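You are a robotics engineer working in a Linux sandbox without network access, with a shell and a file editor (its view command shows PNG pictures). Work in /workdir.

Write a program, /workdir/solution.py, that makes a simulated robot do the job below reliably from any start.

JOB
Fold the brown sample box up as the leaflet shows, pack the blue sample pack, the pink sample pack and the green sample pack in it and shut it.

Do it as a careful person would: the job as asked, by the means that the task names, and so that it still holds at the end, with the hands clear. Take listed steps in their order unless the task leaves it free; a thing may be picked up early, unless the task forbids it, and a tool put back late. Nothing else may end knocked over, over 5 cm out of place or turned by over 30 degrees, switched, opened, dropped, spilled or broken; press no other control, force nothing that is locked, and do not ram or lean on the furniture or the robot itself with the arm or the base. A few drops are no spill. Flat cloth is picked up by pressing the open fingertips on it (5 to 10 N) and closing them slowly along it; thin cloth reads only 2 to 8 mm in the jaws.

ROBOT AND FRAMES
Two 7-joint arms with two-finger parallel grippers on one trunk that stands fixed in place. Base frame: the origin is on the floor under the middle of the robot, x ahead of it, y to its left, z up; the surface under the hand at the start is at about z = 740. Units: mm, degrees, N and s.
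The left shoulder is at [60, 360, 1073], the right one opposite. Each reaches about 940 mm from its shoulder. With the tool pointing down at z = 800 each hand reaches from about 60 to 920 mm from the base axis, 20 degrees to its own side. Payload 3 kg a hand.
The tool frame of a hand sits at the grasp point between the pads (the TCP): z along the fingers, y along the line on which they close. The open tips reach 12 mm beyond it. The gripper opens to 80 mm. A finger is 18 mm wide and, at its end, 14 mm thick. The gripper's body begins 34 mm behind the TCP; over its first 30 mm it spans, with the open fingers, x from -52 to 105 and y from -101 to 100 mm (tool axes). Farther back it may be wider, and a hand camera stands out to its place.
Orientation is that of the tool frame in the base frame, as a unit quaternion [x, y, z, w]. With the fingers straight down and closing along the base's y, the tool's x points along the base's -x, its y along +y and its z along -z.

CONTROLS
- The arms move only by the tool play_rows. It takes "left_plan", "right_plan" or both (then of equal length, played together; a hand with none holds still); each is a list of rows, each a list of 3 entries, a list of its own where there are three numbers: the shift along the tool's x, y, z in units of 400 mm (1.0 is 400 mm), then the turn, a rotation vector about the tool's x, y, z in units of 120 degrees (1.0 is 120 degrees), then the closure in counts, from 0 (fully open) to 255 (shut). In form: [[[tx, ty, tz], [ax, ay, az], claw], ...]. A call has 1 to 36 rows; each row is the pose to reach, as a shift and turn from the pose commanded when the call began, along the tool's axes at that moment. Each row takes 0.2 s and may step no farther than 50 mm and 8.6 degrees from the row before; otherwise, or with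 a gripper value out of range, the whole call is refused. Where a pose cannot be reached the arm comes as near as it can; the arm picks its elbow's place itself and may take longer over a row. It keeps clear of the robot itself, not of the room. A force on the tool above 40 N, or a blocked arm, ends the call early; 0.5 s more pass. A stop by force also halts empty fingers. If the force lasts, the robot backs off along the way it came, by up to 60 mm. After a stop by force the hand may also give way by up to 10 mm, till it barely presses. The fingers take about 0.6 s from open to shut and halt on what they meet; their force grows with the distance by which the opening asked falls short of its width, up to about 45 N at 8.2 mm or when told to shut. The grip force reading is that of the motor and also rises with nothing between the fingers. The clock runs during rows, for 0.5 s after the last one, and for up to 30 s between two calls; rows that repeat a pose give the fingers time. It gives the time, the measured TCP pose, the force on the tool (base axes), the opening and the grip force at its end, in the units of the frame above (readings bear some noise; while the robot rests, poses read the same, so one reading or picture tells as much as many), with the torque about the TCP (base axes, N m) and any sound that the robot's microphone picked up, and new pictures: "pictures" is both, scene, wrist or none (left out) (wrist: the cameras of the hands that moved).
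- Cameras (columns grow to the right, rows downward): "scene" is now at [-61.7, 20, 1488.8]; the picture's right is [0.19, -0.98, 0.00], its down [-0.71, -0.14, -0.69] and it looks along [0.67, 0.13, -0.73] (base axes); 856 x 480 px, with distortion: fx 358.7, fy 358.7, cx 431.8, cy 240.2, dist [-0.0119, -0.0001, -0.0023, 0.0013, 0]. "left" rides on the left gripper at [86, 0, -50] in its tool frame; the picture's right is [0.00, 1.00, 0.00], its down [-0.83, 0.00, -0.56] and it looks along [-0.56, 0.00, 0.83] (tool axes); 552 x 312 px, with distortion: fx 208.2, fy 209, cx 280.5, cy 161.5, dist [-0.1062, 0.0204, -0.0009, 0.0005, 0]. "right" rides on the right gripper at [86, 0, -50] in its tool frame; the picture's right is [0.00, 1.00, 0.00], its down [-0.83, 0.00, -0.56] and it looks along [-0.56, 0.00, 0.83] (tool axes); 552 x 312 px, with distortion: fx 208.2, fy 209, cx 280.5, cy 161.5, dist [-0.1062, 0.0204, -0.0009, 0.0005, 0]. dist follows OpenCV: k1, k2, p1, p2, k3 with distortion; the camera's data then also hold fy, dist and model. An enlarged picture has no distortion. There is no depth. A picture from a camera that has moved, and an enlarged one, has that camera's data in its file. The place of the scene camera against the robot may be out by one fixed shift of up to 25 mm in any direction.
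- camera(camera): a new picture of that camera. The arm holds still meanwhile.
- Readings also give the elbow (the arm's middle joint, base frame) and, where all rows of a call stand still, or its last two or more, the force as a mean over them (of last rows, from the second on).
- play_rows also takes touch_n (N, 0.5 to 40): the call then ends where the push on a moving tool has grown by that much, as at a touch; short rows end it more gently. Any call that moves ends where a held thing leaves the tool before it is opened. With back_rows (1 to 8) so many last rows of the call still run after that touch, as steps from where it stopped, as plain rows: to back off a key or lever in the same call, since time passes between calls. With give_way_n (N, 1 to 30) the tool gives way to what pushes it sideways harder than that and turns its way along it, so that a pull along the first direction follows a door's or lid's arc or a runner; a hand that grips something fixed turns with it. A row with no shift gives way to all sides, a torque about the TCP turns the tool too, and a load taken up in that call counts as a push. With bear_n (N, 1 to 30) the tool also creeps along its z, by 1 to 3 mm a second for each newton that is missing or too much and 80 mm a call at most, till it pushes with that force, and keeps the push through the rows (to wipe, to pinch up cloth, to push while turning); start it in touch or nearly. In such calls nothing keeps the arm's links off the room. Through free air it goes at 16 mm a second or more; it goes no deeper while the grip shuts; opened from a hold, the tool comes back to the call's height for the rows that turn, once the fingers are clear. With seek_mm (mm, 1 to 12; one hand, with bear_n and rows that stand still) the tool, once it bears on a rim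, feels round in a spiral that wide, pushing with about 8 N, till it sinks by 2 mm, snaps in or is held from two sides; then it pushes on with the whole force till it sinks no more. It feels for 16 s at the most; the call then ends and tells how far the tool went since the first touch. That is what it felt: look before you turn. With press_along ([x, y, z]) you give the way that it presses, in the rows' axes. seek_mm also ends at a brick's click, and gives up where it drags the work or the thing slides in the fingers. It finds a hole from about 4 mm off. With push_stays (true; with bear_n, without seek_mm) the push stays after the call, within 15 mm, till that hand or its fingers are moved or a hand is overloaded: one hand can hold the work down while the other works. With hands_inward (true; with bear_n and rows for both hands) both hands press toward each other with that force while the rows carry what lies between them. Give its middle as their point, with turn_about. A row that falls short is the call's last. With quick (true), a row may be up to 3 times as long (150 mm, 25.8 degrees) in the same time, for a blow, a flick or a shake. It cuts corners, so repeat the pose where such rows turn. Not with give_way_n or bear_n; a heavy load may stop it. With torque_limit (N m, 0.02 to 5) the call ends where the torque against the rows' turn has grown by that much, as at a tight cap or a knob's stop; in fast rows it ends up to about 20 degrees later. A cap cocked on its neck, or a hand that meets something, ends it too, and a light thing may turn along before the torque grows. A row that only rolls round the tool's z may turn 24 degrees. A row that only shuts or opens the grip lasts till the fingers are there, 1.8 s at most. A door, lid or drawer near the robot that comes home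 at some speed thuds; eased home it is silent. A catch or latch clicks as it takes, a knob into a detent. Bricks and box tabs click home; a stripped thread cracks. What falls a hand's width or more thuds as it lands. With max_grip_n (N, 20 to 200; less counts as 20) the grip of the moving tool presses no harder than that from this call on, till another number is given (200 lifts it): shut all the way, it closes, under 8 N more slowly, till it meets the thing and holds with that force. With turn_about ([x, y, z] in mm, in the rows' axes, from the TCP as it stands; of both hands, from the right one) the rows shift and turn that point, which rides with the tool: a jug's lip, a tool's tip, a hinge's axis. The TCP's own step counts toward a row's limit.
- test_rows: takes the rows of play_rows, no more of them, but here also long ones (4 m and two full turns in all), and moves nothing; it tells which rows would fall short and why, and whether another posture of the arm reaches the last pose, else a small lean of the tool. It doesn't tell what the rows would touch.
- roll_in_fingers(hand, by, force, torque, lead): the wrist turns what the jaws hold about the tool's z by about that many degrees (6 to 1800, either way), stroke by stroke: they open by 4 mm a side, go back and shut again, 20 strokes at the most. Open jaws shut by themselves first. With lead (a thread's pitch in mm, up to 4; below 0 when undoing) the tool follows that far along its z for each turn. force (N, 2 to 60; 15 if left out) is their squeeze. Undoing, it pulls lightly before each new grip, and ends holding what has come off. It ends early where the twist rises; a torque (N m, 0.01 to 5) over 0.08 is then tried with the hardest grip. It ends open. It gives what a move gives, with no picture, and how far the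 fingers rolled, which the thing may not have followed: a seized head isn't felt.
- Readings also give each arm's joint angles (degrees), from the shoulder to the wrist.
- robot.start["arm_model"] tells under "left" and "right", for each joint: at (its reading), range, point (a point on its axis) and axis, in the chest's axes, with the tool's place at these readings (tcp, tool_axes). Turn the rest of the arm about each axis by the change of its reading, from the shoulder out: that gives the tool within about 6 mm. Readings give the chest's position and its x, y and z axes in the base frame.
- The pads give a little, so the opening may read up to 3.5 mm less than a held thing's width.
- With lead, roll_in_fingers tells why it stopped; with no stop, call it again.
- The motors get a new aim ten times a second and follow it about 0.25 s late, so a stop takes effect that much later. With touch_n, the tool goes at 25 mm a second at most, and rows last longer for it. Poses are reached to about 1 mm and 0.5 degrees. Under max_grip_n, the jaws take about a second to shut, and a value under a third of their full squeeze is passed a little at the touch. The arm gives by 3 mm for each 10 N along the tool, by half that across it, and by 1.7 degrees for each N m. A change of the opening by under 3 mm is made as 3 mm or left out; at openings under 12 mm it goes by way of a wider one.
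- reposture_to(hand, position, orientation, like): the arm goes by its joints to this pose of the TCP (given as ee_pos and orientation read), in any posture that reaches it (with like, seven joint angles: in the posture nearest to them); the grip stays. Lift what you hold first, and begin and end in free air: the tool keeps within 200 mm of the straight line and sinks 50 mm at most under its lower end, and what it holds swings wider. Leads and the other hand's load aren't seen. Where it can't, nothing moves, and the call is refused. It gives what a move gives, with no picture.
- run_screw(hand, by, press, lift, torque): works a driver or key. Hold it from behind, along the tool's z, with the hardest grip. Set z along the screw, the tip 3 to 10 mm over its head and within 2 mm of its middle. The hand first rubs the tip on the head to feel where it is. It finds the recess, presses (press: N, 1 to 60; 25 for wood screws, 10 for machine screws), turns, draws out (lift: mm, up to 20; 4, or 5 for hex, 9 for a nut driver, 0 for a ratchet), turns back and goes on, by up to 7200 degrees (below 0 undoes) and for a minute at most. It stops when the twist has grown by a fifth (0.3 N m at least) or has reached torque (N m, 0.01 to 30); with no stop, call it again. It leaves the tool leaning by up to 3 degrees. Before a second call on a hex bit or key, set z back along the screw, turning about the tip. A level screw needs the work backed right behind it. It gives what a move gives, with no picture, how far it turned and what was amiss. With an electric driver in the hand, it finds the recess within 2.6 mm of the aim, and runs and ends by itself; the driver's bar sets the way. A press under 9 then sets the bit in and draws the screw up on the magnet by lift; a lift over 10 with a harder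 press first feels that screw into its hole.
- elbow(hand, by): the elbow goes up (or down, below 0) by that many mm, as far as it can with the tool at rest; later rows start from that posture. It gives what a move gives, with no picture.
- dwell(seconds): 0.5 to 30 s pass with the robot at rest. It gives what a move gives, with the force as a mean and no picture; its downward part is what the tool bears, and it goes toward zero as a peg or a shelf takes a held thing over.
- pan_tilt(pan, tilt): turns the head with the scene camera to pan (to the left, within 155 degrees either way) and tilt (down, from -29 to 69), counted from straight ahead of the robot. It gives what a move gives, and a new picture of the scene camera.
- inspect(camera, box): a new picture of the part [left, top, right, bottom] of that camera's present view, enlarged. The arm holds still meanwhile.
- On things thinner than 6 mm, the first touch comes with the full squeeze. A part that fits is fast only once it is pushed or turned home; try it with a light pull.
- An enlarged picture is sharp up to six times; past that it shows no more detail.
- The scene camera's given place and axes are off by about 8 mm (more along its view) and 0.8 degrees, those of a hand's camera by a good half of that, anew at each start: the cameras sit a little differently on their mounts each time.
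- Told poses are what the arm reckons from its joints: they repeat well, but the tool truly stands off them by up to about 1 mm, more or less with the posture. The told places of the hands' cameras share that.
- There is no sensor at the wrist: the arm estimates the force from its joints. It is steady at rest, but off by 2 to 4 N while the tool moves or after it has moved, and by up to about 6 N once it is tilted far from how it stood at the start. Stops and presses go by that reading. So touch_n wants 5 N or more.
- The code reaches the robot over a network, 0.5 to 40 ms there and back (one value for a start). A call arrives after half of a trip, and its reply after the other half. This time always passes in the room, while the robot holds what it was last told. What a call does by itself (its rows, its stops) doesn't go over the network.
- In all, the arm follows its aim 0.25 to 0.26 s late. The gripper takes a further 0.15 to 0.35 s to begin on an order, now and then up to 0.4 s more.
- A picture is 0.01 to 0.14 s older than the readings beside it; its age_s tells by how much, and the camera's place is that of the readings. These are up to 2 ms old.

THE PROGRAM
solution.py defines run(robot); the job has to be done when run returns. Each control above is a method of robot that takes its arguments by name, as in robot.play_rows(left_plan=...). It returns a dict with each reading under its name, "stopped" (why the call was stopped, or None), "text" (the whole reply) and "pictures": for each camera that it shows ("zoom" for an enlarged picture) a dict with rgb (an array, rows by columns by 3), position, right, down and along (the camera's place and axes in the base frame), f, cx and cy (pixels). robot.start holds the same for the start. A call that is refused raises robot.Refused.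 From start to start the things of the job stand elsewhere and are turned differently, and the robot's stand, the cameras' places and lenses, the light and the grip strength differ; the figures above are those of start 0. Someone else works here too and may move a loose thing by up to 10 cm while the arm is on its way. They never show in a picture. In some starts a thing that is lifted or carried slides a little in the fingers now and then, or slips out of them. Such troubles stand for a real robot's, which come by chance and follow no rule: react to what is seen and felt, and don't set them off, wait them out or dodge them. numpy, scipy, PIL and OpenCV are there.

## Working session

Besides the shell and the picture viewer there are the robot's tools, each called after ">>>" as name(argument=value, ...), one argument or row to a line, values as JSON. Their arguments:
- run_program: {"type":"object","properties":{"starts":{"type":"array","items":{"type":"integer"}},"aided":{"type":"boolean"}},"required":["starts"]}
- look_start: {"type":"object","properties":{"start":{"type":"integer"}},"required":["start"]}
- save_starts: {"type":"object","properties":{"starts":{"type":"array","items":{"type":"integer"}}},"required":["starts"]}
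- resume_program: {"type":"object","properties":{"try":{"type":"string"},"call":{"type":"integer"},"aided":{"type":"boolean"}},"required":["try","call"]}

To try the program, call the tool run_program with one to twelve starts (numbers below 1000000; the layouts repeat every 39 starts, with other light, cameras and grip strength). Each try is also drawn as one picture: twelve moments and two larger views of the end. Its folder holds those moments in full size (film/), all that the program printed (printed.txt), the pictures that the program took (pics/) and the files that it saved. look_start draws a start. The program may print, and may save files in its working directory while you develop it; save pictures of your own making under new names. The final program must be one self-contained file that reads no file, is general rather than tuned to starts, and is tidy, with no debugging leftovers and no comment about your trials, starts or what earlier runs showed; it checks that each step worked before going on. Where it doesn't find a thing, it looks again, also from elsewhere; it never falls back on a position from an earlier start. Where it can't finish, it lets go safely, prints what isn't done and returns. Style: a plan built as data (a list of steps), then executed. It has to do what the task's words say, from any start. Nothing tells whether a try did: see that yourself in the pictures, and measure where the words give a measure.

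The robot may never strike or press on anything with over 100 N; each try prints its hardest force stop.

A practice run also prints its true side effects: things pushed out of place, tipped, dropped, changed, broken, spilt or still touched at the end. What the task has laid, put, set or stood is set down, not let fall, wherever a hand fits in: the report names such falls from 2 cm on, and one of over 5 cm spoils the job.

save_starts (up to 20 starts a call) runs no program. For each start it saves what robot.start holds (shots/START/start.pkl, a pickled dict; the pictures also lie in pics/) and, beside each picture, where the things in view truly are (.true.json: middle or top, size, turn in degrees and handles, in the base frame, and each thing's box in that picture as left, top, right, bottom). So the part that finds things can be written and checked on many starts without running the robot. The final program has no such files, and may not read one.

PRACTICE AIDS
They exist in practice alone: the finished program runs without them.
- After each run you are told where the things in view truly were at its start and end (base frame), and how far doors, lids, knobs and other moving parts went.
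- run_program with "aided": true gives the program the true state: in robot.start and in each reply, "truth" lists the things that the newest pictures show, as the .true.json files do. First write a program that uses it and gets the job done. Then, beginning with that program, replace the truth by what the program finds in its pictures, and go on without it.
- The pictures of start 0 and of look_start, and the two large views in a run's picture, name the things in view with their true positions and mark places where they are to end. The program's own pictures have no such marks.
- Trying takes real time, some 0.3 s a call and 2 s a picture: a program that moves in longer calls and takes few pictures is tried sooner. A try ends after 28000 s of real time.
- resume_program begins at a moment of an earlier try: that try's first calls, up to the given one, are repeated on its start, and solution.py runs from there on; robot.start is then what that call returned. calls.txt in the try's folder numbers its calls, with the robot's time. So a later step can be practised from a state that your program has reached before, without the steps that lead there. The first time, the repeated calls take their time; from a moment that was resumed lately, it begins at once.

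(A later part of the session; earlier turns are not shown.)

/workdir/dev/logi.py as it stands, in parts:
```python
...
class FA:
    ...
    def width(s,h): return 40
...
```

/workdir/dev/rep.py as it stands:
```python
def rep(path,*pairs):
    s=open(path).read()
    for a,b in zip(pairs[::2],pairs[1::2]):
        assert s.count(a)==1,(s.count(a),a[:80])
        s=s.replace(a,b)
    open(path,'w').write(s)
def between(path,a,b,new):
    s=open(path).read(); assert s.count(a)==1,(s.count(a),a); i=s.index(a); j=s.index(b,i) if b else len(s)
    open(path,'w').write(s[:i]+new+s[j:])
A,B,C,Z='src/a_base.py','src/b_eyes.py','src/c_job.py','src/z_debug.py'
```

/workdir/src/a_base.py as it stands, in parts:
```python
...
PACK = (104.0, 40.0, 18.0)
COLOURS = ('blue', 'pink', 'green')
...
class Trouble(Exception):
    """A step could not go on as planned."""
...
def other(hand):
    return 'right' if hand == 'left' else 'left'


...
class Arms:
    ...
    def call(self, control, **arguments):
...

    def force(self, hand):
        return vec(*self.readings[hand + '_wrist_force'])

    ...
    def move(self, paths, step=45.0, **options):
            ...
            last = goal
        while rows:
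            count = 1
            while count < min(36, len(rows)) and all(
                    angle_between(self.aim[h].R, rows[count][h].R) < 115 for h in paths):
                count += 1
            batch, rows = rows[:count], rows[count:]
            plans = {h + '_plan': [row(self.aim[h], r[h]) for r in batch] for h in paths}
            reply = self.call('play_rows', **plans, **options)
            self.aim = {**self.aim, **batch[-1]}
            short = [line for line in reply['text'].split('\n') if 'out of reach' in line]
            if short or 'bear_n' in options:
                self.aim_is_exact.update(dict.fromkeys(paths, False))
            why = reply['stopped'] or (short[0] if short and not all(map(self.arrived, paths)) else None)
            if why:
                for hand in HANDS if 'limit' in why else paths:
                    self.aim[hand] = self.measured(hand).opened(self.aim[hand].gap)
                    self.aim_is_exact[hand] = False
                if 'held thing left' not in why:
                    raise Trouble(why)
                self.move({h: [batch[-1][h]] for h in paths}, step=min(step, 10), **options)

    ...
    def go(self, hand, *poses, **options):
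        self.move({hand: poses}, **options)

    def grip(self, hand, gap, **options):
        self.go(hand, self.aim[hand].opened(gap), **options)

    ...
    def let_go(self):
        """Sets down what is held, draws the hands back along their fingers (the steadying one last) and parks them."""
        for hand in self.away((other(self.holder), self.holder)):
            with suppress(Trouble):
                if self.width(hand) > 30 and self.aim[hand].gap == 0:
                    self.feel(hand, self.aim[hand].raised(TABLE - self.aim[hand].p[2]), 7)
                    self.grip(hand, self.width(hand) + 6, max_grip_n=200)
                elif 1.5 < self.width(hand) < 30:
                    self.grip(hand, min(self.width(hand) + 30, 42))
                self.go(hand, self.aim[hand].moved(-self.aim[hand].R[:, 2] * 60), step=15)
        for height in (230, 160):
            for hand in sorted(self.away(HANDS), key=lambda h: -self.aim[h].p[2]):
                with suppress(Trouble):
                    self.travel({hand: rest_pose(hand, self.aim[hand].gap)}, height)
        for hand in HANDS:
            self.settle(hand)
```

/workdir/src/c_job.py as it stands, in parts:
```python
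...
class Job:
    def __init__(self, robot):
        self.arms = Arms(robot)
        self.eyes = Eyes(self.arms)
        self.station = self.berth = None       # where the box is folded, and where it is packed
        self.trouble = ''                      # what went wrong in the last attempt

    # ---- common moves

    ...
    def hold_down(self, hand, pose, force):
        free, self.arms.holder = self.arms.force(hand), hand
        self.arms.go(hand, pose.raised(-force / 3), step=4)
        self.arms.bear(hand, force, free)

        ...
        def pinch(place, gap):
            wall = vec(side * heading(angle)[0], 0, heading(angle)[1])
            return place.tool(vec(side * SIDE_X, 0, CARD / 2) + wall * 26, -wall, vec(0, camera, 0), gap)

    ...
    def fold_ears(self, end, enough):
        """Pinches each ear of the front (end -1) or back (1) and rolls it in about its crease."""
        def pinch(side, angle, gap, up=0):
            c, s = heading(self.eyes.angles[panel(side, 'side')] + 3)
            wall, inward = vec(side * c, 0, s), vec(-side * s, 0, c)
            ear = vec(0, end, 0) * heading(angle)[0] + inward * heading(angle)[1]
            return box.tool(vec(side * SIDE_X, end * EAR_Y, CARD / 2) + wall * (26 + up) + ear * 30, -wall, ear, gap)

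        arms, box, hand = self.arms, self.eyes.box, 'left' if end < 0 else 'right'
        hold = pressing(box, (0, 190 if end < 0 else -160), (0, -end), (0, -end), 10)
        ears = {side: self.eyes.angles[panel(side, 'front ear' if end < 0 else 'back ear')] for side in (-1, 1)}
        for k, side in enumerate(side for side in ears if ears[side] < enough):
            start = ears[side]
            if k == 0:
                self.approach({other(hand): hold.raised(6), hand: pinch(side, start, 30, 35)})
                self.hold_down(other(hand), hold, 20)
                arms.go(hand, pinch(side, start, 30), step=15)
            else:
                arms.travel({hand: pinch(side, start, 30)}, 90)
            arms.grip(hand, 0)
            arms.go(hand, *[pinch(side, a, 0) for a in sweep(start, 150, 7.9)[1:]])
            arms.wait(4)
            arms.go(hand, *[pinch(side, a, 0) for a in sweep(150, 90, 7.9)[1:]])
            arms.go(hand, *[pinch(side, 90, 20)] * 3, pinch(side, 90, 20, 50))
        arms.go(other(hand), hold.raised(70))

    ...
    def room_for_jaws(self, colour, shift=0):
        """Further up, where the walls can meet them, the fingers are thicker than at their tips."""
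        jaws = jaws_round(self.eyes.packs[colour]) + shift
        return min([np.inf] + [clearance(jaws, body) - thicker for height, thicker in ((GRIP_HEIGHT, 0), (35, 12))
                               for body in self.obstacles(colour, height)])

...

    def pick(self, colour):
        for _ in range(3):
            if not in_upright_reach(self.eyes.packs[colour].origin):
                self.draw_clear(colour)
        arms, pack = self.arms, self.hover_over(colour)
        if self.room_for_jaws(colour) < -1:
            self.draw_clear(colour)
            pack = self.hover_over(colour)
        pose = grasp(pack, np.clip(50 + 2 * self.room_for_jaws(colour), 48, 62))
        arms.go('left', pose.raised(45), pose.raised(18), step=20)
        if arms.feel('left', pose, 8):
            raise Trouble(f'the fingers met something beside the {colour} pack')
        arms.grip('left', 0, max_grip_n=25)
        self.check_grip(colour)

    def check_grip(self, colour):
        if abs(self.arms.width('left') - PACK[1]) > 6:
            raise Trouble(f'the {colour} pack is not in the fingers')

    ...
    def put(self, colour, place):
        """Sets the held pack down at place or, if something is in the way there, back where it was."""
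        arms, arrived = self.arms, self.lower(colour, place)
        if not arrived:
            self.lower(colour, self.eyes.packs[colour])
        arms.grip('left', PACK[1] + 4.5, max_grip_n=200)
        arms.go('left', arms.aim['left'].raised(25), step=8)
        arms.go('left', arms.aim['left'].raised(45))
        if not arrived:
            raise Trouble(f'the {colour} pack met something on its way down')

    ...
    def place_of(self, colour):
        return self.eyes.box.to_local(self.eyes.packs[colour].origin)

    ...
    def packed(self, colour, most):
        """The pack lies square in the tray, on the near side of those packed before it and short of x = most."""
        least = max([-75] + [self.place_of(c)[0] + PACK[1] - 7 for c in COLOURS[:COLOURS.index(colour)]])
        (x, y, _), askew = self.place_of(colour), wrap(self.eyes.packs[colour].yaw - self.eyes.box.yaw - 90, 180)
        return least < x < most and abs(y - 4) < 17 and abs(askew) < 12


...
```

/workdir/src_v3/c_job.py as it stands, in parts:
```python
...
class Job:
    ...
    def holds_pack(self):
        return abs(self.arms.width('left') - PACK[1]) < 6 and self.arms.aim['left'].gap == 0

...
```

```bash
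cd /workdir && for r in 2007 2010 2012 2027 2034; do echo == $r; grep -B4 -A1 'passed its limit' runs/105_start$r/log.txt | grep -v TROUBLE | cut -c1-150; done
```

```text
== 2007
      34 R[152.6 12.7 14.3] f[2.5 0.1 2.7] w0.0 g22 box(587,-95,199) 
      35 R[149.9 12.7 14.5] f[8.0 0.2 3.8] w0.0 g22 box(587,-95,199) 
      36 R[149.3 12.5 14.9] f[11.6 1.9 5.2] w0.0 g22 box(588,-95,199) 
      37 R[148.1 12.7 14.6] f[14.8 1.0 6.0] w0.0 g22 box(588,-94,199) 
   ! 38 stopped in row 2 (left hand): the force on the tool passed its limit a : 1, the hardest at 40 N
      38 R[146.9 13.4 14.4] f[2.0 0.2 3.5] w0.0 g22 box(591,-94,199) 
      39 R[142.2 24.2 72.7] f[0.3 -1.6 -0.9] w0.0 g22 box(591,-94,199) 
--
      118 L[-0.3 -153.0 16.3] f[5.7 -3.2 18.9] w0.0 g33 box(568,-39,180) NS79 FS79 NFE80 FFE79
      119 R[-96.7 108.4 38.8] f[-0.8 -1.2 0.7] w30.0 g0 box(568,-39,180) NS79 FS79 NFE80 FFE79
      120 R[-96.8 108.7 38.5] f[-0.8 1.3 0.3] w2.4 g43 box(567,-39,180) NS79 FS82 NFE80 FFE79
      121 R[-69.3 68.6 42.7] f[-0.8 3.6 0.2] w2.4 g42 box(567,-39,180) NS79 FS82 NFE80 FFE79 FBE110
   ! 122 stopped in row 5 (left hand): the force on the tool passed its limit a : 2, the hardest at 40 N
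      122 R[-78.8 55.6 42.2] f[0.5 -0.9 0.9] w2.4 g43 box(573,-31,174) NS78 FS78 NFE80 FFE79 FBE137
      123 R[-78.7 55.9 42.4] f[0.4 -0.6 -0.9] w32.8 g0 box(578,-30,176) NS78 FS69 NFE80 FFE79 FBE109
== 2010
135 t222 fold the front ears in 
      136 L[-102.4 -108.7 73.3] f[1.0 0.6 -0.4] w30.0 g0 R[0.0 183.0 21.7] f[0.8 1.1 0.4] w0.0 g30 box(570,-45,179) NS78 FS79
      138 R[-0.3 183.1 16.3] f[3.8 2.0 19.7] w0.0 g30 box(570,-45,179) NS78 FS79
      139 L[-96.5 -108.9 38.1] f[0.5 0.0 2.5] w30.0 g0 box(570,-45,179) NS78 FS79
   ! 140 stopped in row 1 (right hand): the force on the tool passed its limit  : 1, the hardest at 40 N
      140 L[-96.8 -109.1 38.5] f[0.3 0.6 0.9] w2.6 g38 box(568,-45,179) NS78 FS82
      141 L[-96.8 -109.2 38.6] f[0.2 0.1 0.2] w32.7 g0 box(568,-45,180) NS78 FS79
--
149 t244 fold the front ears in #2 <- box(568,-45,180) NS78 FS79 err(-1.2,-0.5,-0.1) 
      150 L[-102.0 -108.1 73.5] f[0.6 0.8 1.0] w29.7 g0 R[0.5 182.8 21.9] f[-1.6 1.2 -2.2] w0.0 g0 box(568,-45,180) NS78 FS79
      152 R[0.4 183.1 16.4] f[5.5 4.1 16.8] w0.0 g0 box(568,-45,180) NS78 FS79
      153 L[-96.1 -108.3 38.4] f[0.5 -0.3 2.5] w29.7 g0 box(568,-45,180) NS78 FS79
   ! 154 stopped in row 1 (right hand): the force on the tool passed its limit  : 2, the hardest at 40 N
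      154 L[-96.5 -108.8 38.8] f[0.1 -0.8 1.3] w2.6 g38 box(567,-45,180) NS78 FS82
      155 L[-96.3 -108.6 39.1] f[0.1 -0.9 1.2] w32.7 g0 box(567,-45,180) NS78 FS79
== 2012
      67 R[-35.1 -25.6 16.3] f[2.5 6.2 23.3] w0.0 g16 box(606,-230,148) 
      68 L[152.7 -47.9 15.1] f[2.5 -0.9 2.7] w0.0 g17 box(606,-230,148) 
      69 L[151.1 -47.7 15.2] f[8.9 -2.9 4.9] w0.0 g17 box(607,-230,149) 
      70 L[149.8 -48.0 15.2] f[13.0 -2.3 5.4] w0.0 g18 box(607,-231,149) 
   ! 71 stopped in row 2 (right hand): the force on the tool passed its limit  : 1, the hardest at 40 N
      71 L[148.0 -47.8 15.3] f[-0.7 -1.0 0.3] w0.0 g18 box(610,-232,148) 
      72 L[144.4 -59.2 73.4] f[-0.0 -0.4 -0.2] w0.0 g17 box(610,-233,148) 
== 2027
      66 R[-35.9 -25.0 16.6] f[0.1 4.3 18.1] w0.0 g22 box(649,-147,142) 
      67 R[-35.9 -25.0 16.2] f[0.5 5.2 21.6] w0.0 g22 box(649,-147,142) 
      68 L[152.1 -47.6 15.0] f[0.1 0.7 2.5] w0.0 g25 box(649,-147,142) 
      69 L[150.5 -47.2 15.3] f[3.9 -0.2 4.1] w0.0 g24 box(649,-147,142) 
   ! 70 stopped in row 2 (right hand): the force on the tool passed its limit  : 1, the hardest at 40 N
      70 L[150.1 -46.8 15.2] f[-0.3 0.8 0.2] w0.0 g25 box(648,-150,141) 
      71 L[144.5 -59.0 73.7] f[-1.7 2.3 1.0] w0.0 g25 box(649,-148,141) 
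== 2034
      146 L[0.3 -152.3 22.0] f[0.7 1.8 1.4] w0.0 g31 R[-100.5 108.5 72.8] f[0.2 0.6 0.7] w29.9 g0 box(529,-49,180) NS79 FS79 NFE80 FFE79
      148 L[0.7 -152.7 16.3] f[5.8 -4.1 19.7] w0.0 g31 box(529,-49,180) NS79 FS79 NFE80 FFE79
      149 L[0.7 -152.7 16.3] f[6.5 -4.7 22.2] w0.0 g31 box(529,-49,180) NS79 FS79 NFE80 FFE79
      150 R[-95.6 108.1 38.7] f[0.2 -0.5 0.7] w29.9 g0 box(529,-49,180) NS79 FS79 NFE80 FFE79
   ! 151 stopped in row 1 (left hand): the force on the tool passed its limit a : 1, the hardest at 40 N
      151 R[-96.2 108.7 39.0] f[0.3 -1.1 0.6] w2.5 g40 box(527,-49,180) NS79 FS83 NFE80 FFE79
      152 R[-96.1 108.8 39.0] f[-0.0 -0.5 0.5] w32.8 g0 box(527,-49,180) NS79 FS80 NFE80 FFE79
```

```bash
cd /workdir && cat dev/e4.py; for n in 10 09; do python3 dev/e4.py $n; done 2>&1 | cut -c1-200 | tail -60
```

```text
import glob,re,sys,collections
cnt=collections.Counter(); stops=collections.defaultdict(list)
for d in sorted(glob.glob('/workdir/runs/*')):
    n=d.split('/')[-1]
    if not n[:3].isdigit() or int(n[:3])<int(sys.argv[1]): continue
    try: L=open(d+'/log.txt').read().split('\n')
    except: continue
    step='';first=0
    for i,l in enumerate(L):
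        m=re.match(r'(\d+) t\d+ (NEED# )?([a-z ]+)',l)
        if m: step=m.group(3).strip(); first=int(m.group(1)); cnt[step]+=1; seen=False
        m=re.match(r'   ! (\d+) .*stopped in row (\d+) \((\w+) hand\): the force',l)
        if m and not seen: stops[step].append(f"{n[:3]}/{n[9:]}:{m.group(3)[0]}+{int(m.group(1))-first}r{m.group(2)}"); seen=True
for s in cnt: print(f'{s:32s}',cnt[s],len(stops[s]),' '.join(stops[s]))
lay the blank square before the robot 3 0 
clear the packs off the work place 148 0 
fold the near side up            118 11 069/8:l+11r2 070/57:l+8r2 071/43:r+8r2 071/66:r+8r3 071/66:r+9r2 077/114:r+10r2 077/92:l+11r3 091/51:l+9r2 105/2007:l+11r2 105/2012:r+9r2 105/2027:r+8r2
lay the blank square             99 0 
fold the far side up             103 0 
fold the front ears in           106 8 070/45:r+5r1 071/40:r+7r5 071/64:r+7r5 077/114:r+6r1 077/87:r+14r5 091/45:r+5r1 105/2010:r+5r1 105/2010:r+5r1
fold the back ears in            107 8 070/54:l+6r1 071/54:l+13r1 077/100:l+8r5 091/59:l+8r5 103/61:l+8r5 103/65:l+3r4 105/2007:l+8r5 105/2034:l+6r1
lift the front wall              101 0 
roll the inner wall over         122 13 060/30:l+17r3 065/30:l+7r27 065/30:l+7r27 071/47:l+13r4 071/54:l+10r4 091/41:l+7r5 091/41:l+7r3 096/41:l+25r1 096/41:l+7r6 096/41:l+6r33 098/41:r+3r4 098/41:r+7
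click the tabs in                6 0 
press the back ears in           101 0 
fold the near wing up            132 0 
fold the far wing up             120 4 070/54:l+1r23 093/40:l+89r5 093/40:l+90r5 095/40:l+154r3
fold the flap up                 104 5 069/8:r+4r4 070/54:r+3r5 071/44:r+3r5 071/47:r+6r4 071/69:r+3r5
raise the back wall              104 0 
pack the blue pack               122 0 
pack the pink pack               115 0 
make room for the green pack     96 0 
pack the green pack              101 0 
shut the lid                     120 23 067/30:r+14r4 067/30:r+14r4 067/30:l+12r16 070/57:r+12r4 070/59:l+8r9 081/109:l+8r2 081/115:r+7r10 081/115:r+9r9 081/115:r+7r9 081/115:r+7r9 083/540:l+7r12 083/
leave room for the wings         95 0 
bring the blank within reach     18 0 
set the tray well on the table   37 0 
put the blank back               14 0 
take the blue pack out again     41 0 
put the tray back                4 0 
take the pink pack out again     4 0 
take the green pack out again    3 0 
set the tray down                49 0 
lay the blank square before the robot 3 0 
clear the packs off the work place 148 0 
fold the near side up            118 11 069/8:l+11r2 070/57:l+8r2 071/43:r+8r2 071/66:r+8r3 071/66:r+9r2 077/114:r+10r2 077/92:l+11r3 091/51:l+9r2 105/2007:l+11r2 105/2012:r+9r2 105/2027:r+8r2
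lay the blank square             99 0 
fold the far side up             103 0 
fold the front ears in           106 8 070/45:r+5r1 071/40:r+7r5 071/64:r+7r5 077/114:r+6r1 077/87:r+14r5 091/45:r+5r1 105/2010:r+5r1 105/2010:r+5r1
fold the back ears in            107 8 070/54:l+6r1 071/54:l+13r1 077/100:l+8r5 091/59:l+8r5 103/61:l+8r5 103/65:l+3r4 105/2007:l+8r5 105/2034:l+6r1
lift the front wall              101 0 
roll the inner wall over         122 13 060/30:l+17r3 065/30:l+7r27 065/30:l+7r27 071/47:l+13r4 071/54:l+10r4 091/41:l+7r5 091/41:l+7r3 096/41:l+25r1 096/41:l+7r6 096/41:l+6r33 098/41:r+3r4 098/41:r+7
click the tabs in                6 0 
press the back ears in           101 0 
fold the near wing up            132 0 
fold the far wing up             120 4 070/54:l+1r23 093/40:l+89r5 093/40:l+90r5 095/40:l+154r3
fold the flap up                 104 5 069/8:r+4r4 070/54:r+3r5 071/44:r+3r5 071/47:r+6r4 071/69:r+3r5
raise the back wall              104 0 
pack the blue pack               122 0 
pack the pink pack               115 0 
make room for the green pack     96 0 
pack the green pack              101 0 
shut the lid                     120 23 067/30:r+14r4 067/30:r+14r4 067/30:l+12r16 070/57:r+12r4 070/59:l+8r9 081/109:l+8r2 081/115:r+7r10 081/115:r+9r9 081/115:r+7r9 081/115:r+7r9 083/540:l+7r12 083/
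leave room for the wings         95 0 
bring the blank within reach     18 0 
set the tray well on the table   37 0 
put the blank back               14 0 
take the blue pack out again     41 0 
put the tray back                4 0 
take the pink pack out again     4 0 
take the green pack out again    3 0 
set the tray down                49 0 
```

```bash
cd /workdir && cat > /tmp/p.py <<'EOF'
exec(open('/workdir/dev/rep.py').read())
rep(A,'''            reply = self.call('play_rows', **plans, **options)
''','''            carrying = any(map(self.holds_pack, paths))
            reply = self.call('play_rows', **plans, **options)
''','''                if 'held thing left' not in why:
                    raise Trouble(why)
''','''                if carrying or 'held thing left' not in why:
                    raise Trouble(why)
''','''    def force(self, hand):
''','''    def holds_pack(self, hand):
        return self.width(hand) > 30 and self.aim[hand].gap == 0

    def force(self, hand):
''','''                if self.width(hand) > 30 and self.aim[hand].gap == 0:
''','''                if self.holds_pack(hand):
''')
rep(C,'''        self.trouble = ''                      # what went wrong in the last attempt
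''','''        self.trouble = ''                      # what went wrong in the last attempt
        self.lifted = set()                    # packs that have been gripped and not set down since
''','''        arms.grip('left', 0, max_grip_n=25)
        self.check_grip(colour)
''','''        arms.grip('left', 0, max_grip_n=25)
        self.check_grip(colour)
        self.lifted.add(colour)
''','''        arms.grip('left', PACK[1] + 4.5, max_grip_n=200)
''','''        self.lifted.discard(colour)
        arms.grip('left', PACK[1] + 4.5, max_grip_n=200)
''','''        least = max([-75] + [self.place_of(c)[0] + PACK[1] - 7 for c in COLOURS[:COLOURS.index(colour)]])
''','''        if colour in self.lifted and self.room_for_jaws(colour) > 0:
            return False       # it has fallen in, and is to be set down properly
        least = max([-75] + [self.place_of(c)[0] + PACK[1] - 7 for c in COLOURS[:COLOURS.index(colour)]])
''','''                self.hold_down(other(hand), hold, 20)
                arms.go(hand, pinch(side, start, 30), step=15)
''','''                self.hold_down(other(hand), hold, 12)
                arms.go(hand, pinch(side, start, 30), step=15)
''')
EOF
python3 /tmp/p.py; sed -i 's/J.trouble=.. *$/J.trouble=""; J.lifted=set()/' dev/logi.py; grep -n "lifted" dev/logi.py; cat mr; ./mr 105_start2010 135 'front ears' "UNTIL='lift the front'; VERBOSE=('',)"
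```

```text
20:    J=Job.__new__(Job); J.arms=FA(); E=J.eyes=Eyes(J.arms); J.trouble=""; J.lifted=set()
47:            try: act(); J.trouble=""; J.lifted=set()
#!/usr/bin/env python3
# ./mr 070_start57 386 'shut the lid' [settings] : builds solution.py for a resume at that call (real vision)
import sys,subprocess
exec(open('/workdir/dev/off.py').read())
run,n,step=sys.argv[1],int(sys.argv[2]),sys.argv[3]
R=load(run); cams,b,_=calib(R); d=[d for d in R if d['n']<=n][-1]; h=[l for l in open(f'runs/{run}/log.txt') if l.startswith('edge')][0].split(); b=tbox(d)
S=dict(cams={k:(c.error.round(3).tolist(),c.tint.round(4).tolist()) for k,c in cams.items()},edge=float(h[1]),left=float(h[3]),station=(float(h[5]),float(h[6])),box=(b.x,b.y,b.yaw),angles=tang(d),packs={c:(tpack(d,c).x,tpack(d,c).y,tpack(d,c).yaw) for c in COLOURS})
subprocess.run(['./mk','b_eyes',f"VERBOSE=('',); RESUME={S!r}; FROM=[{step!r}]\n"+(sys.argv[4] if len(sys.argv)>4 else '')]); print('state of call',d['n'])
state of call 135
```

>>> resume_program(
  try="105_start2010",
  call=135,
  aided=true,
)

```text
start 2010: the program ran to its end; ended at 318 s after 48 calls; force stops 0; side effects: none; picture: runs/106_start2010/film.png
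truly, at the start (base frame, mm): brown sample box middle [701.0, -260.0, 741.0], turned -169.0 degrees; blue sample pack middle [624.0, 190.0, 749.0], turned 121.0 degrees; brown sample box inside top [701.0, -261.0, 743.0], turned -169.0 degrees; pink sample pack middle [729.0, 50.0, 749.0], turned -110.0 degrees; green sample pack middle [594.0, 48.0, 749.0], turned -13.0 degrees; brown sample box right side middle [587.0, -282.0, 741.0], turned to 0.0 degrees (shut 90.0, open 0.0); brown sample box right front ear middle [567.0, -176.0, 741.0], turned to -0.0 degrees (shut 90.0, open 0.0); brown sample box right back ear middle [608.0, -385.0, 741.0], turned to 0.0 degrees (shut 90.0, open 0.0); brown sample box front wall middle [680.0, -156.0, 741.0], turned to -0.0 degrees (shut 90.0, open 0.0); brown sample box back wall middle [721.0, -363.0, 741.0], turned to -0.0 degrees (shut 90.0, open 0.0); brown sample box wall top middle [675.0, -129.0, 741.0], turned to -0.0 degrees (shut 90.0, open 0.0); brown sample box inner wall middle [670.0, -103.0, 741.0], turned to 0.0 degrees (shut 90.0, open 0.0); brown sample box right lid wing middle [637.0, -485.0, 741.0], turned to 0.0 degrees (shut 90.0, open 0.0); brown sample box left side middle [814.0, -237.0, 741.0], turned to 0.0 degrees (shut 90.0, open 0.0); brown sample box lid middle [740.0, -462.0, 741.0], turned to 0.0 degrees (shut 90.0, open 0.0); brown sample box left front ear middle [793.0, -132.0, 741.0], turned to -0.0 degrees (shut 90.0, open 0.0)
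truly, at the end (base frame, mm): brown sample box middle [564.0, -48.0, 742.0], turned 178.0 degrees; blue sample pack middle [651.0, 222.0, 749.0], turned 90.0 degrees; brown sample box inside top [564.0, -50.0, 743.0], turned 178.0 degrees; pink sample pack middle [772.0, 138.0, 749.0], turned -90.0 degrees; green sample pack middle [576.0, 233.0, 749.0], turned -90.0 degrees; brown sample box lid flap middle [554.0, -350.0, 742.0], turned to 0.3 degrees (shut 90.0, open 0.0); brown sample box right lid wing middle [452.0, -254.0, 742.0], turned to 0.0 degrees (shut 90.0, open 0.0); brown sample box lid middle [557.0, -254.0, 741.0], turned to -0.0 degrees (shut 90.0, open 0.0); brown sample box left lid wing middle [662.0, -261.0, 742.0], turned to 0.3 degrees (shut 90.0, open 0.0); brown sample box back wall middle [561.0, -154.0, 741.0], turned to 0.1 degrees (shut 90.0, open 0.0); brown sample box right back ear middle [492.0, -127.0, 770.0], turned to 83.3 degrees (shut 90.0, open 0.0); brown sample box left back ear middle [631.0, -134.0, 770.0], turned to 79.5 degrees (shut 90.0, open 0.0); brown sample box inner wall middle [570.0, 112.0, 742.0], turned to 0.2 degrees (shut 90.0, open 0.0)
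truly, parts that move: brown sample box right side turns from 90 (shut) to 0 (open) degrees: 0 at the start, 0 to 136.9 on the way, 78.9 at the end; brown sample box right front ear turns from 90 (shut) to 0 (open) degrees: -0 at the start, -4.9 to 139 on the way, 80.2 at the end; brown sample box right back ear turns from 90 (shut) to 0 (open) degrees: 0 at the start, -4.9 to 144 on the way, 83.3 at the end; brown sample box front wall turns from 90 (shut) to 0 (open) degrees: -0 at the start, -3.3 to 1 on the way, -0.2 at the end; brown sample box back wall turns from 90 (shut) to 0 (open) degrees: -0 at the start, -1.4 to 0.8 on the way, 0.1 at the end; brown sample box wall top turns from 90 (shut) to 0 (open) degrees: -0 at the start, -0.2 to 0.8 on the way, -0 at the end; brown sample box inner wall turns from 90 (shut) to 0 (open) degrees: 0 at the start, 0 to 1.7 on the way, 0.2 at the end; brown sample box right lid wing turns from 90 (shut) to 0 (open) degrees: 0 at the start, 0 to 0 on the way, 0 at the end
Not done: lift the front wall; roll the inner wall over; click the tabs in; press the back ears in; raise the back wall; fold the near wing up; fold the far wing up; fold the flap up; set the tray down; set the tray well on the table; pack the blue pack; pack the pink pack; make room for the green pack; pack the green pack; leave room for the wings; shut the lid
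```

```bash
cd /workdir && sed -i 's/try: act(); J.trouble=""; J.lifted=set()/try: act(); J.trouble=""/' dev/logi.py; cut -c1-150 runs/106_start2010/log.txt; echo; sed -n '/front ears in #3/,/lift the front/p' runs/105_start2010/log.txt | cut -c1-150
```

```text
edge 486 left 300 station 570 -45 box(570,-45,179)   b(-76,-268,9,-89) p(-199,-186,9,-89) g(-1,-278,9,-89) err(-1.9,-0.5,0.4) 
4 t225 fold the front ears in 
      5 L[-101.7 -107.9 73.3] f[-0.1 0.3 3.0] w30.0 g0 R[-0.3 182.7 22.2] f[1.5 -1.1 0.1] w0.0 g29 box(570,-45,179) FS79
      7 R[0.1 183.2 16.5] f[2.0 2.2 11.4] w0.0 g30 box(570,-44,179) FS79
      8 L[-96.6 -108.3 38.3] f[1.3 0.2 0.7] w30.0 g0 box(570,-44,179) FS79
      9 L[-97.0 -108.8 38.6] f[0.4 -1.5 1.1] w2.6 g38 box(569,-44,179) FS82
      10 L[-69.2 -67.7 42.6] f[0.0 -1.2 2.0] w2.6 g38 box(568,-44,180) FS82 FFE112
      11 L[-79.7 -54.7 42.6] f[7.2 -11.4 7.4] w5.3 g38 box(569,-47,180) FS75 FFE137
      13 L[-66.6 -78.3 44.0] f[0.8 0.2 1.5] w2.6 g38 box(568,-47,180) FS79 FFE89
      14 L[-73.3 -78.6 92.1] f[-0.1 0.9 0.2] w19.5 g0 box(568,-47,180) FS79 FFE79
      15 L[98.4 -107.8 38.2] f[0.9 0.1 2.8] w29.7 g0 box(568,-47,180) NS78 FS79 FFE79
      16 L[98.8 -108.0 38.3] f[1.9 -0.5 2.2] w2.6 g38 box(568,-46,180) NS81 FS79 FFE79
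      17 L[69.9 -65.8 43.2] f[-0.8 1.9 -0.9] w2.6 g38 box(567,-44,180) NS80 FS79 NFE113 FFE79
      18 L[79.5 -54.0 42.7] f[-5.1 -3.6 4.3] w5.3 g37 box(568,-44,180) NS76 FS79 NFE139 FFE79
      20 L[68.0 -78.1 44.9] f[0.5 1.0 4.6] w2.6 g38 box(568,-44,180) NS78 FS79 NFE91 FFE79
      21 L[76.1 -78.5 93.0] f[1.6 -0.5 -0.9] w19.5 g0 box(568,-44,180) NS78 FS79 NFE80 FFE79
      22 R[0.3 183.8 86.0] f[-1.6 0.6 -0.4] w0.0 g29 box(568,-44,180) NS78 FS79 NFE80 FFE79
      23 L[104.7 -544.4 190.1] f[1.3 -0.2 0.8] w19.5 g0 R[93.7 455.6 190.2] f[-0.1 -1.2 -3.4] w0.0 g30 box(568,-44,180) NS78 FS79 NFE80 FFE79
    ok box(568,-44,180) NS78 FS79 NFE80 FFE79  err(-1.6,-0.8,0.3) 
26 t271 fold the back ears in 
      27 L[0.4 -152.5 22.3] f[0.9 0.3 1.5] w0.0 g30 R[-101.7 108.0 73.0] f[0.7 1.0 -0.3] w30.0 g0 box(568,-44,180) NS78 FS79 NFE80 FFE79
      29 L[0.1 -153.6 16.6] f[4.8 -1.1 14.6] w0.0 g29 box(568,-44,180) NS78 FS79 NFE80 FFE79
      30 R[-96.7 108.2 38.3] f[-2.0 0.1 0.5] w30.0 g0 box(568,-44,180) NS78 FS79 NFE80 FFE79
      31 R[-96.9 108.6 38.6] f[-3.5 1.6 0.6] w2.6 g38 box(567,-44,180) NS78 FS82 NFE80 FFE79
      32 R[-68.8 66.7 42.8] f[0.0 2.4 -3.1] w2.6 g38 box(568,-45,180) NS78 FS82 NFE80 FFE79 FBE112
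      33 R[-79.9 53.8 42.6] f[8.9 7.3 6.0] w4.6 g38 box(570,-41,178) NS78 FS77 NFE80 FFE79 FBE138
      35 R[-66.9 78.3 44.2] f[-0.7 -0.4 1.0] w2.6 g38 box(569,-42,178) NS78 FS79 NFE80 FFE79 FBE88
      36 R[-73.2 78.1 91.8] f[-1.1 -0.8 -1.7] w20.5 g0 box(569,-42,178) NS78 FS79 NFE80 FFE79 FBE80
      37 R[98.4 108.3 37.9] f[-1.7 -0.2 0.1] w30.7 g0 box(569,-42,178) NS78 FS79 NFE80 FFE79 FBE80
      38 R[98.5 108.5 38.4] f[-1.5 0.3 -2.7] w2.6 g38 box(569,-42,178) NS81 FS79 NFE80 FFE79 FBE80
      39 R[69.4 63.7 44.1] f[-6.0 -9.9 0.2] w2.6 g38 box(565,-48,178,t1) NS80 FS79 NFE80 FFE79 NBE114 FBE80 FW-3
      40 R[80.1 51.0 42.7] f[-9.3 -3.1 2.0] w3.6 g38 box(566,-50,179) NS78 FS79 NFE80 FFE79 NBE144 FBE80
      42 R[67.5 78.1 45.3] f[-2.6 1.2 4.1] w2.6 g38 box(564,-49,178) NS79 FS79 NFE80 FFE79 NBE93 FBE80
      43 R[75.9 78.9 92.5] f[-1.6 0.3 -3.1] w20.5 g0 box(564,-49,178) NS79 FS79 NFE80 FFE79 NBE83 FBE80
      44 L[0.5 -152.9 85.8] f[2.5 0.6 1.5] w0.0 g29 box(564,-48,178) NS79 FS79 NFE80 FFE79 NBE83 FBE80
      45 L[93.6 -545.1 190.1] f[1.5 -0.3 0.4] w0.0 g29 R[98.7 454.9 190.3] f[-2.0 0.0 0.1] w20.5 g0 box(564,-48,178) NS79 FS79 NFE80 FFE79 NBE83 FBE80
    ok box(564,-48,178) NS79 FS79 NFE80 FFE79 NBE83 FBE80  err(-1.1,-0.8,0.2) 
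end 48

163 t265 fold the front ears in #3 <- box(567,-45,180) NS78 FS79 err(-1.8,-0.5,0.4) 
      164 L[-101.8 -108.5 73.3] f[1.0 -0.3 1.2] w29.7 g0 R[-0.1 182.8 21.3] f[-1.2 -0.7 -1.4] w0.0 g0 box(567,-45,180) NS78 FS79
      166 R[0.3 183.5 16.3] f[5.2 1.8 17.7] w0.0 g0 box(567,-45,180) NS78 FS79
      167 L[-95.8 -108.0 38.9] f[-1.2 0.6 3.0] w29.7 g0 box(567,-45,180) NS78 FS79
      168 L[-96.6 -109.1 38.9] f[-1.0 -1.4 1.6] w2.6 g38 box(566,-45,180) NS78 FS82
      169 L[-69.0 -67.8 42.8] f[0.1 -2.9 1.3] w2.6 g38 box(566,-45,181) NS78 FS82 FFE111
      170 L[-80.4 -54.4 42.7] f[7.4 -10.0 7.0] w5.3 g38 box(566,-46,181) NS78 FS75 FFE138
      172 L[-66.7 -78.6 44.3] f[1.1 -1.0 3.2] w2.6 g38 box(565,-46,181) NS78 FS78 FFE90
      173 L[-74.1 -78.4 92.1] f[0.9 0.4 0.4] w19.5 g0 box(565,-46,181) NS78 FS78 FFE80
      174 L[97.8 -108.4 38.6] f[1.9 -0.9 1.0] w29.7 g0 box(565,-46,181) NS78 FS78 FFE80
      175 L[98.2 -108.4 38.7] f[2.8 -1.0 1.3] w2.6 g38 box(565,-46,181) NS81 FS78 FFE80
      176 L[69.6 -66.5 43.3] f[-1.7 1.4 0.1] w2.6 g37 box(565,-45,181) NS81 FS78 NFE111 FFE80
      177 L[80.2 -54.1 43.0] f[-3.7 -3.5 5.4] w5.6 g38 box(565,-45,181) NS76 FS78 NFE138 FFE80
      179 L[68.0 -78.1 44.7] f[-1.1 0.4 3.3] w2.6 g38 box(565,-45,181) NS78 FS78 NFE90 FFE80
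      180 L[76.3 -78.6 93.1] f[0.1 0.2 -1.3] w19.5 g0 box(565,-45,181) NS78 FS78 NFE80 FFE80
      181 R[0.5 182.7 85.7] f[-0.1 -0.7 -4.1] w0.0 g0 box(565,-45,181) NS78 FS78 NFE80 FFE80
      182 L[91.9 -546.4 189.7] f[-0.2 1.2 1.0] w19.5 g0 R[99.0 454.0 190.0] f[-0.4 -1.0 -0.5] w0.0 g0 box(565,-45,181) NS78 FS78 NFE80 FFE80
    ok box(565,-45,181) NS78 FS78 NFE80 FFE80  err(-1.5,-0.5,-0.0) 
184 t310 fold the back ears in 
      185 L[0.4 -152.8 22.0] f[2.3 -0.6 1.7] w0.0 g30 R[-101.6 107.0 73.5] f[0.8 0.5 -0.7] w30.0 g0 box(565,-45,181) NS78 FS78 NFE80 FFE80
      187 L[0.4 -153.3 16.4] f[6.1 -3.4 19.8] w0.0 g29 box(565,-45,181) NS78 FS78 NFE80 FFE80
      188 L[0.4 -153.2 16.3] f[6.8 -4.0 22.6] w0.0 g29 box(565,-45,181) NS78 FS78 NFE80 FFE80
      189 R[-96.7 108.3 38.8] f[-1.2 1.3 -0.2] w30.0 g0 box(565,-45,181) NS78 FS78 NFE80 FFE80
      190 R[-96.9 108.6 39.1] f[-1.8 1.3 -1.0] w2.6 g38 box(564,-45,181) NS78 FS82 NFE80 FFE80
      191 R[-69.0 67.5 42.8] f[2.3 2.5 -1.0] w2.6 g39 box(565,-45,181) NS78 FS81 NFE80 FFE80 FBE110
      192 R[-80.3 54.7 42.6] f[6.4 8.2 4.5] w5.3 g38 box(565,-45,180) NS78 FS75 NFE80 FFE80 FBE138
      194 R[-67.2 78.9 44.2] f[-0.5 3.0 -1.4] w2.6 g38 box(564,-46,180) NS78 FS78 NFE80 FFE80 FBE90
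      195 R[-74.0 78.0 92.8] f[0.0 0.3 -1.7] w20.5 g0 box(564,-46,180) NS78 FS78 NFE80 FFE80 FBE80
      196 R[97.6 108.0 38.2] f[-1.3 -0.2 2.6] w30.7 g0 box(564,-46,180) NS78 FS78 NFE80 FFE80 FBE80
      197 R[97.9 107.9 38.4] f[-1.2 -0.2 2.8] w2.6 g38 box(564,-46,180) NS81 FS78 NFE80 FFE80 FBE80
      198 R[69.7 66.9 43.5] f[-2.9 -2.0 -5.2] w2.6 g38 box(564,-46,180) NS80 FS78 NFE80 FFE80 NBE111 FBE80
      199 R[79.3 54.7 42.6] f[-7.9 3.7 3.4] w5.6 g38 box(565,-47,181) NS75 FS78 NFE80 FFE80 NBE138 FBE80
      201 R[67.3 78.5 44.6] f[-2.1 -1.9 -0.6] w2.6 g38 box(565,-47,181) NS78 FS78 NFE80 FFE80 NBE91 FBE80
      202 R[76.2 77.9 93.4] f[-1.5 1.6 -2.3] w20.5 g0 box(565,-47,181) NS78 FS78 NFE80 FFE80 NBE80 FBE80
      203 L[0.3 -153.1 85.4] f[2.2 0.2 0.0] w0.0 g30 box(564,-46,181) NS78 FS78 NFE80 FFE80 NBE80 FBE80
      204 L[84.4 -547.1 189.8] f[-0.1 0.7 2.0] w0.0 g30 R[100.8 452.6 190.4] f[-0.4 0.2 -3.0] w20.5 g0 box(564,-46,181) NS78 FS78 NFE80 FFE80 NBE80 FB
    ok box(564,-46,181) NS78 FS78 NFE80 FFE80 NBE80 FBE80  err(-0.9,-1.0,-0.0) 
208 t357 lift the front wall 
```

```bash
cd /workdir && sed -i 's/self.hold_down(other(hand), hold, 12)/self.hold_down(other(hand), hold, 15)/' src/c_job.py && ./mr 105_start2029 299 'pack the blue' "UNTIL='shut the lid'; VERBOSE=(); DROPS=[('blue',-36,4,0),('pink',26,4,0),('green',42,4,0)]"
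```

```text
state of call 299
```

>>> resume_program(
  try="105_start2029",
  call=299,
  aided=true,
)

```text
start 2029: the program ran to its end; ended at 753 s after 106 calls; force stops 0; side effects: blue sample pack was let fall 5 cm into its place; green sample pack was let fall 4 cm into its place; picture: runs/107_start2029/film.png
truly, at the start (base frame, mm): brown sample box middle [727.0, -223.0, 741.0], turned 174.0 degrees; blue sample pack middle [622.0, 192.0, 749.0], turned -117.0 degrees; brown sample box inside top [726.0, -225.0, 743.0], turned 174.0 degrees; pink sample pack middle [755.0, 189.0, 749.0], turned 67.0 degrees; green sample pack middle [857.0, 241.0, 749.0], turned 100.0 degrees; brown sample box right side middle [612.0, -210.0, 741.0], turned to 0.0 degrees (shut 90.0, open 0.0); brown sample box right back ear middle [600.0, -315.0, 741.0], turned to 0.0 degrees (shut 90.0, open 0.0); brown sample box right front ear middle [623.0, -104.0, 741.0], turned to -0.0 degrees (shut 90.0, open 0.0); brown sample box back wall middle [715.0, -328.0, 741.0], turned to -0.0 degrees (shut 90.0, open 0.0); brown sample box front wall middle [738.0, -118.0, 741.0], turned to -0.0 degrees (shut 90.0, open 0.0); brown sample box wall top middle [741.0, -91.0, 741.0], turned to -0.0 degrees (shut 90.0, open 0.0); brown sample box inner wall middle [744.0, -64.0, 741.0], turned to 0.0 degrees (shut 90.0, open 0.0); brown sample box left side middle [842.0, -235.0, 741.0], turned to 0.0 degrees (shut 90.0, open 0.0); brown sample box right lid wing middle [599.0, -420.0, 741.0], turned to 0.0 degrees (shut 90.0, open 0.0); brown sample box lid middle [704.0, -428.0, 741.0], turned to 0.0 degrees (shut 90.0, open 0.0); brown sample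 box left back ear middle [830.0, -340.0, 741.0], turned to 0.0 degrees (shut 90.0, open 0.0)
truly, at the end (base frame, mm): brown sample box middle [649.0, -39.0, 741.0], turned -180.0 degrees; blue sample pack middle [697.0, -45.0, 752.0], turned -90.0 degrees; brown sample box inside top [649.0, -41.0, 743.0], turned -180.0 degrees; pink sample pack middle [657.0, -46.0, 752.0], turned 90.0 degrees; green sample pack middle [607.0, -43.0, 752.0], turned 90.0 degrees; brown sample box lid flap middle [650.0, -295.0, 865.0], turned to 53.1 degrees (shut 90.0, open 0.0); brown sample box right lid wing middle [563.0, -221.0, 824.0], turned to 90.5 degrees (shut 90.0, open 0.0); brown sample box lid middle [650.0, -228.0, 806.0], turned to -1.1 degrees (shut 90.0, open 0.0); brown sample box left lid wing middle [736.0, -221.0, 823.0], turned to 92.8 degrees (shut 90.0, open 0.0); brown sample box right back ear middle [585.0, -119.0, 766.0], turned to 87.3 degrees (shut 90.0, open 0.0); brown sample box back wall middle [650.0, -141.0, 754.0], turned to 31.9 degrees (shut 90.0, open 0.0)
truly, parts that move: brown sample box right side turns from 90 (shut) to 0 (open) degrees: 0 at the start, 0 to 136.5 on the way, 88.9 at the end; brown sample box right back ear turns from 90 (shut) to 0 (open) degrees: 0 at the start, -4 to 166.7 on the way, 87.3 at the end; brown sample box right front ear turns from 90 (shut) to 0 (open) degrees: -0 at the start, -4.1 to 136.9 on the way, 89.6 at the end; brown sample box back wall turns from 90 (shut) to 0 (open) degrees: -0 at the start, -0.3 to 36 on the way, 31.9 at the end; brown sample box front wall turns from 90 (shut) to 0 (open) degrees: -0 at the start, -0.9 to 90.8 on the way, 89.4 at the end; brown sample box wall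 top turns from 90 (shut) to 0 (open) degrees: -0 at the start, -0.3 to 87.8 on the way, 82.6 at the end; brown sample box inner wall turns from 90 (shut) to 0 (open) degrees: 0 at the start, 0 to 111.1 on the way, 96.4 at the end; brown sample box left side turns from 90 (shut) to 0 (open) degrees: 0 at the start, 0 to 136.9 on the way, 89 at the end
pack the blue pack: dropped
pack the pink pack: stopped in row 6 (left hand): the held thing left the tool; the commanded pose is now the measured one
pack the green pack: dropped
Not done: shut the lid
```

```bash
cd /workdir && cut -c1-60,110-260 runs/107_start2029/log.txt; grep -l "DROP" runs/*/log.txt | tr '\n' ' '
```

```text
edge 534 left 400 station 614 -40 box(649,-39,180) NBE87 NW97) g(-208,-280,9,-80) err(0.2,-1.8,0.0) 
4 t598 pack the blue pack 
   DROP -36 4 0
   TROUBLE dropped
    ok box(649,-39,180) NS89 FS89 NFE90 FFE90 NBE87 FBE87 FWp(-106,-228,9,67) g(-208,-280,9,-80) err(0.2,-1.8,0.0) 
22 t623 pack the pink pack 
   DROP 26 4 0
   ! 36 stopped in row 6 (left hand): the held thing left th
   TROUBLE stopped in row 6 (left hand): the held thing left one
42 t647 pack the pink pack #2 <- box(649,-39,180) NS89 FS89 F53 BW32 err(0.2,-1.8,0.0)  b(-36,5,12,-90) p(-116,-242,9,76) g(-208,-280,9,-80)
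    ok box(649,-39,180) NS89 FS89 NFE90 FFE90 NBE87 FBE87 FWp(25,6,12,-90) g(-208,-280,9,-80) err(0.2,-1.8,0.0) 
60 t673 make room for the green pack 
    ok box(649,-39,180) NS89 FS89 NFE90 FFE90 NBE87 FBE87 FWp(-18,7,12,-90) g(-208,-280,9,-80) err(0.2,-1.8,0.0) 
68 t690 pack the green pack 
   DROP 42 4 0
   TROUBLE dropped
    ok box(649,-39,180) NS89 FS89 NFE90 FFE90 NBE87 FBE87 FWp(-18,7,12,-90) g(42,4,12,-90) err(0.2,-1.8,0.0) 
96 t736 leave room for the wings 
    ok box(649,-39,180) NS89 FS89 NFE90 FFE90 NBE87 FBE87 FW) 
end 106
runs/072_start42/log.txt runs/073_start42/log.txt runs/074_start42/log.txt runs/075_start42/log.txt runs/107_start2029/log.txt 
```

```bash
cd /workdir && cat > /tmp/p.py <<'EOF'
exec(open('/workdir/dev/rep.py').read())
rep(C,'''        self.lifted = set()                    # packs that have been gripped and not set down since
''','''        self.carried = None                    # the pack that was gripped last, until it is set down
''','''        self.lifted.add(colour)
''','''        self.carried = colour
''','''        self.lifted.discard(colour)
''','''        self.carried = None
''','''        if colour in self.lifted and self.room_for_jaws(colour) > 0:
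''','''        if colour == self.carried and self.room_for_jaws(colour) > -4:
''','''    def pick(self, colour):
''','''    def pick(self, colour):
        self.carried = None
''')
EOF
python3 /tmp/p.py; sed -i 's/J.lifted=set()/J.carried=None/' dev/logi.py;  ./mr 105_start2029 299 'pack the blue' "UNTIL='shut the lid'; VERBOSE=(); DROPS=[('blue',-36,4,0),('pink',26,4,0),('pink',26,4,0),('green',38,4,0)]"
```

```text
state of call 299
```

>>> resume_program(
  try="105_start2029",
  call=299,
  aided=true,
)

```text
start 2029: the program ran to its end; ended at 902 s after 207 calls; force stops 0; side effects: sample blue was dropped, not set down; sample green was dropped, not set down; blue sample pack was let fall 5 cm into its place; pink sample pack was let fall 4 cm into its place; green sample pack was let fall 6 cm into its place; picture: runs/108_start2029/film.png
truly, at the start (base frame, mm): brown sample box middle [727.0, -223.0, 741.0], turned 174.0 degrees; blue sample pack middle [622.0, 192.0, 749.0], turned -117.0 degrees; brown sample box inside top [726.0, -225.0, 743.0], turned 174.0 degrees; pink sample pack middle [755.0, 189.0, 749.0], turned 67.0 degrees; green sample pack middle [857.0, 241.0, 749.0], turned 100.0 degrees; brown sample box right side middle [612.0, -210.0, 741.0], turned to 0.0 degrees (shut 90.0, open 0.0); brown sample box right back ear middle [600.0, -315.0, 741.0], turned to 0.0 degrees (shut 90.0, open 0.0); brown sample box right front ear middle [623.0, -104.0, 741.0], turned to -0.0 degrees (shut 90.0, open 0.0); brown sample box back wall middle [715.0, -328.0, 741.0], turned to -0.0 degrees (shut 90.0, open 0.0); brown sample box front wall middle [738.0, -118.0, 741.0], turned to -0.0 degrees (shut 90.0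, open 0.0); brown sample box wall top middle [741.0, -91.0, 741.0], turned to -0.0 degrees (shut 90.0, open 0.0); brown sample box inner wall middle [744.0, -64.0, 741.0], turned to 0.0 degrees (shut 90.0, open 0.0); brown sample box left side middle [842.0, -235.0, 741.0], turned to 0.0 degrees (shut 90.0, open 0.0); brown sample box right lid wing middle [599.0, -420.0, 741.0], turned to 0.0 degrees (shut 90.0, open 0.0); brown sample box lid middle [704.0, -428.0, 741.0], turned to 0.0 degrees (shut 90.0, open 0.0); brown sample box left back ear middle [830.0, -340.0, 741.0], turned to 0.0 degrees (shut 90.0, open 0.0)
truly, at the end (base frame, mm): brown sample box middle [649.0, -39.0, 741.0], turned -180.0 degrees; blue sample pack middle [698.0, -42.0, 752.0], turned -90.0 degrees; brown sample box inside top [649.0, -41.0, 743.0], turned -180.0 degrees; pink sample pack middle [658.0, -46.0, 752.0], turned 90.0 degrees; green sample pack middle [612.0, -43.0, 752.0], turned 90.0 degrees; brown sample box lid flap middle [650.0, -295.0, 865.0], turned to 53.1 degrees (shut 90.0, open 0.0); brown sample box right lid wing middle [563.0, -221.0, 823.0], turned to 90.5 degrees (shut 90.0, open 0.0); brown sample box lid middle [650.0, -228.0, 806.0], turned to -1.1 degrees (shut 90.0, open 0.0); brown sample box left lid wing middle [736.0, -221.0, 823.0], turned to 92.8 degrees (shut 90.0, open 0.0); brown sample box right back ear middle [585.0, -119.0, 766.0], turned to 87.3 degrees (shut 90.0, open 0.0); brown sample box back wall middle [650.0, -141.0, 754.0], turned to 31.8 degrees (shut 90.0, open 0.0)
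truly, parts that move: brown sample box right side turns from 90 (shut) to 0 (open) degrees: 0 at the start, 0 to 88.9 on the way, 88.9 at the end; brown sample box right back ear turns from 90 (shut) to 0 (open) degrees: 0 at the start, 0 to 87.3 on the way, 87.3 at the end; brown sample box right front ear turns from 90 (shut) to 0 (open) degrees: -0 at the start, -0 to -0 on the way, -0 at the end; brown sample box back wall turns from 90 (shut) to 0 (open) degrees: -0 at the start, -0 to 31.9 on the way, 31.8 at the end; brown sample box front wall turns from 90 (shut) to 0 (open) degrees: -0 at the start, -0 to 89.4 on the way, 89.4 at the end; brown sample box wall top turns from 90 (shut) to 0 (open) degrees: -0 at the start, -0 to 82.6 on the way, 82.6 at the end; brown sample box inner wall turns from 90 (shut) to 0 (open) degrees: 0 at the start, 0 to 96.4 on the way, 96.4 at the end; brown sample box left side turns from 90 (shut) to 0 (open) degrees: 0 at the start, 0 to 89 on the way, 88.9 at the end
pack the blue pack: dropped
pack the blue pack: stopped in row 8 (left hand): the held thing left the tool; the commanded pose is now the measured one
pack the pink pack: dropped
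pack the pink pack: dropped
pack the green pack: dropped
Not done: shut the lid
```

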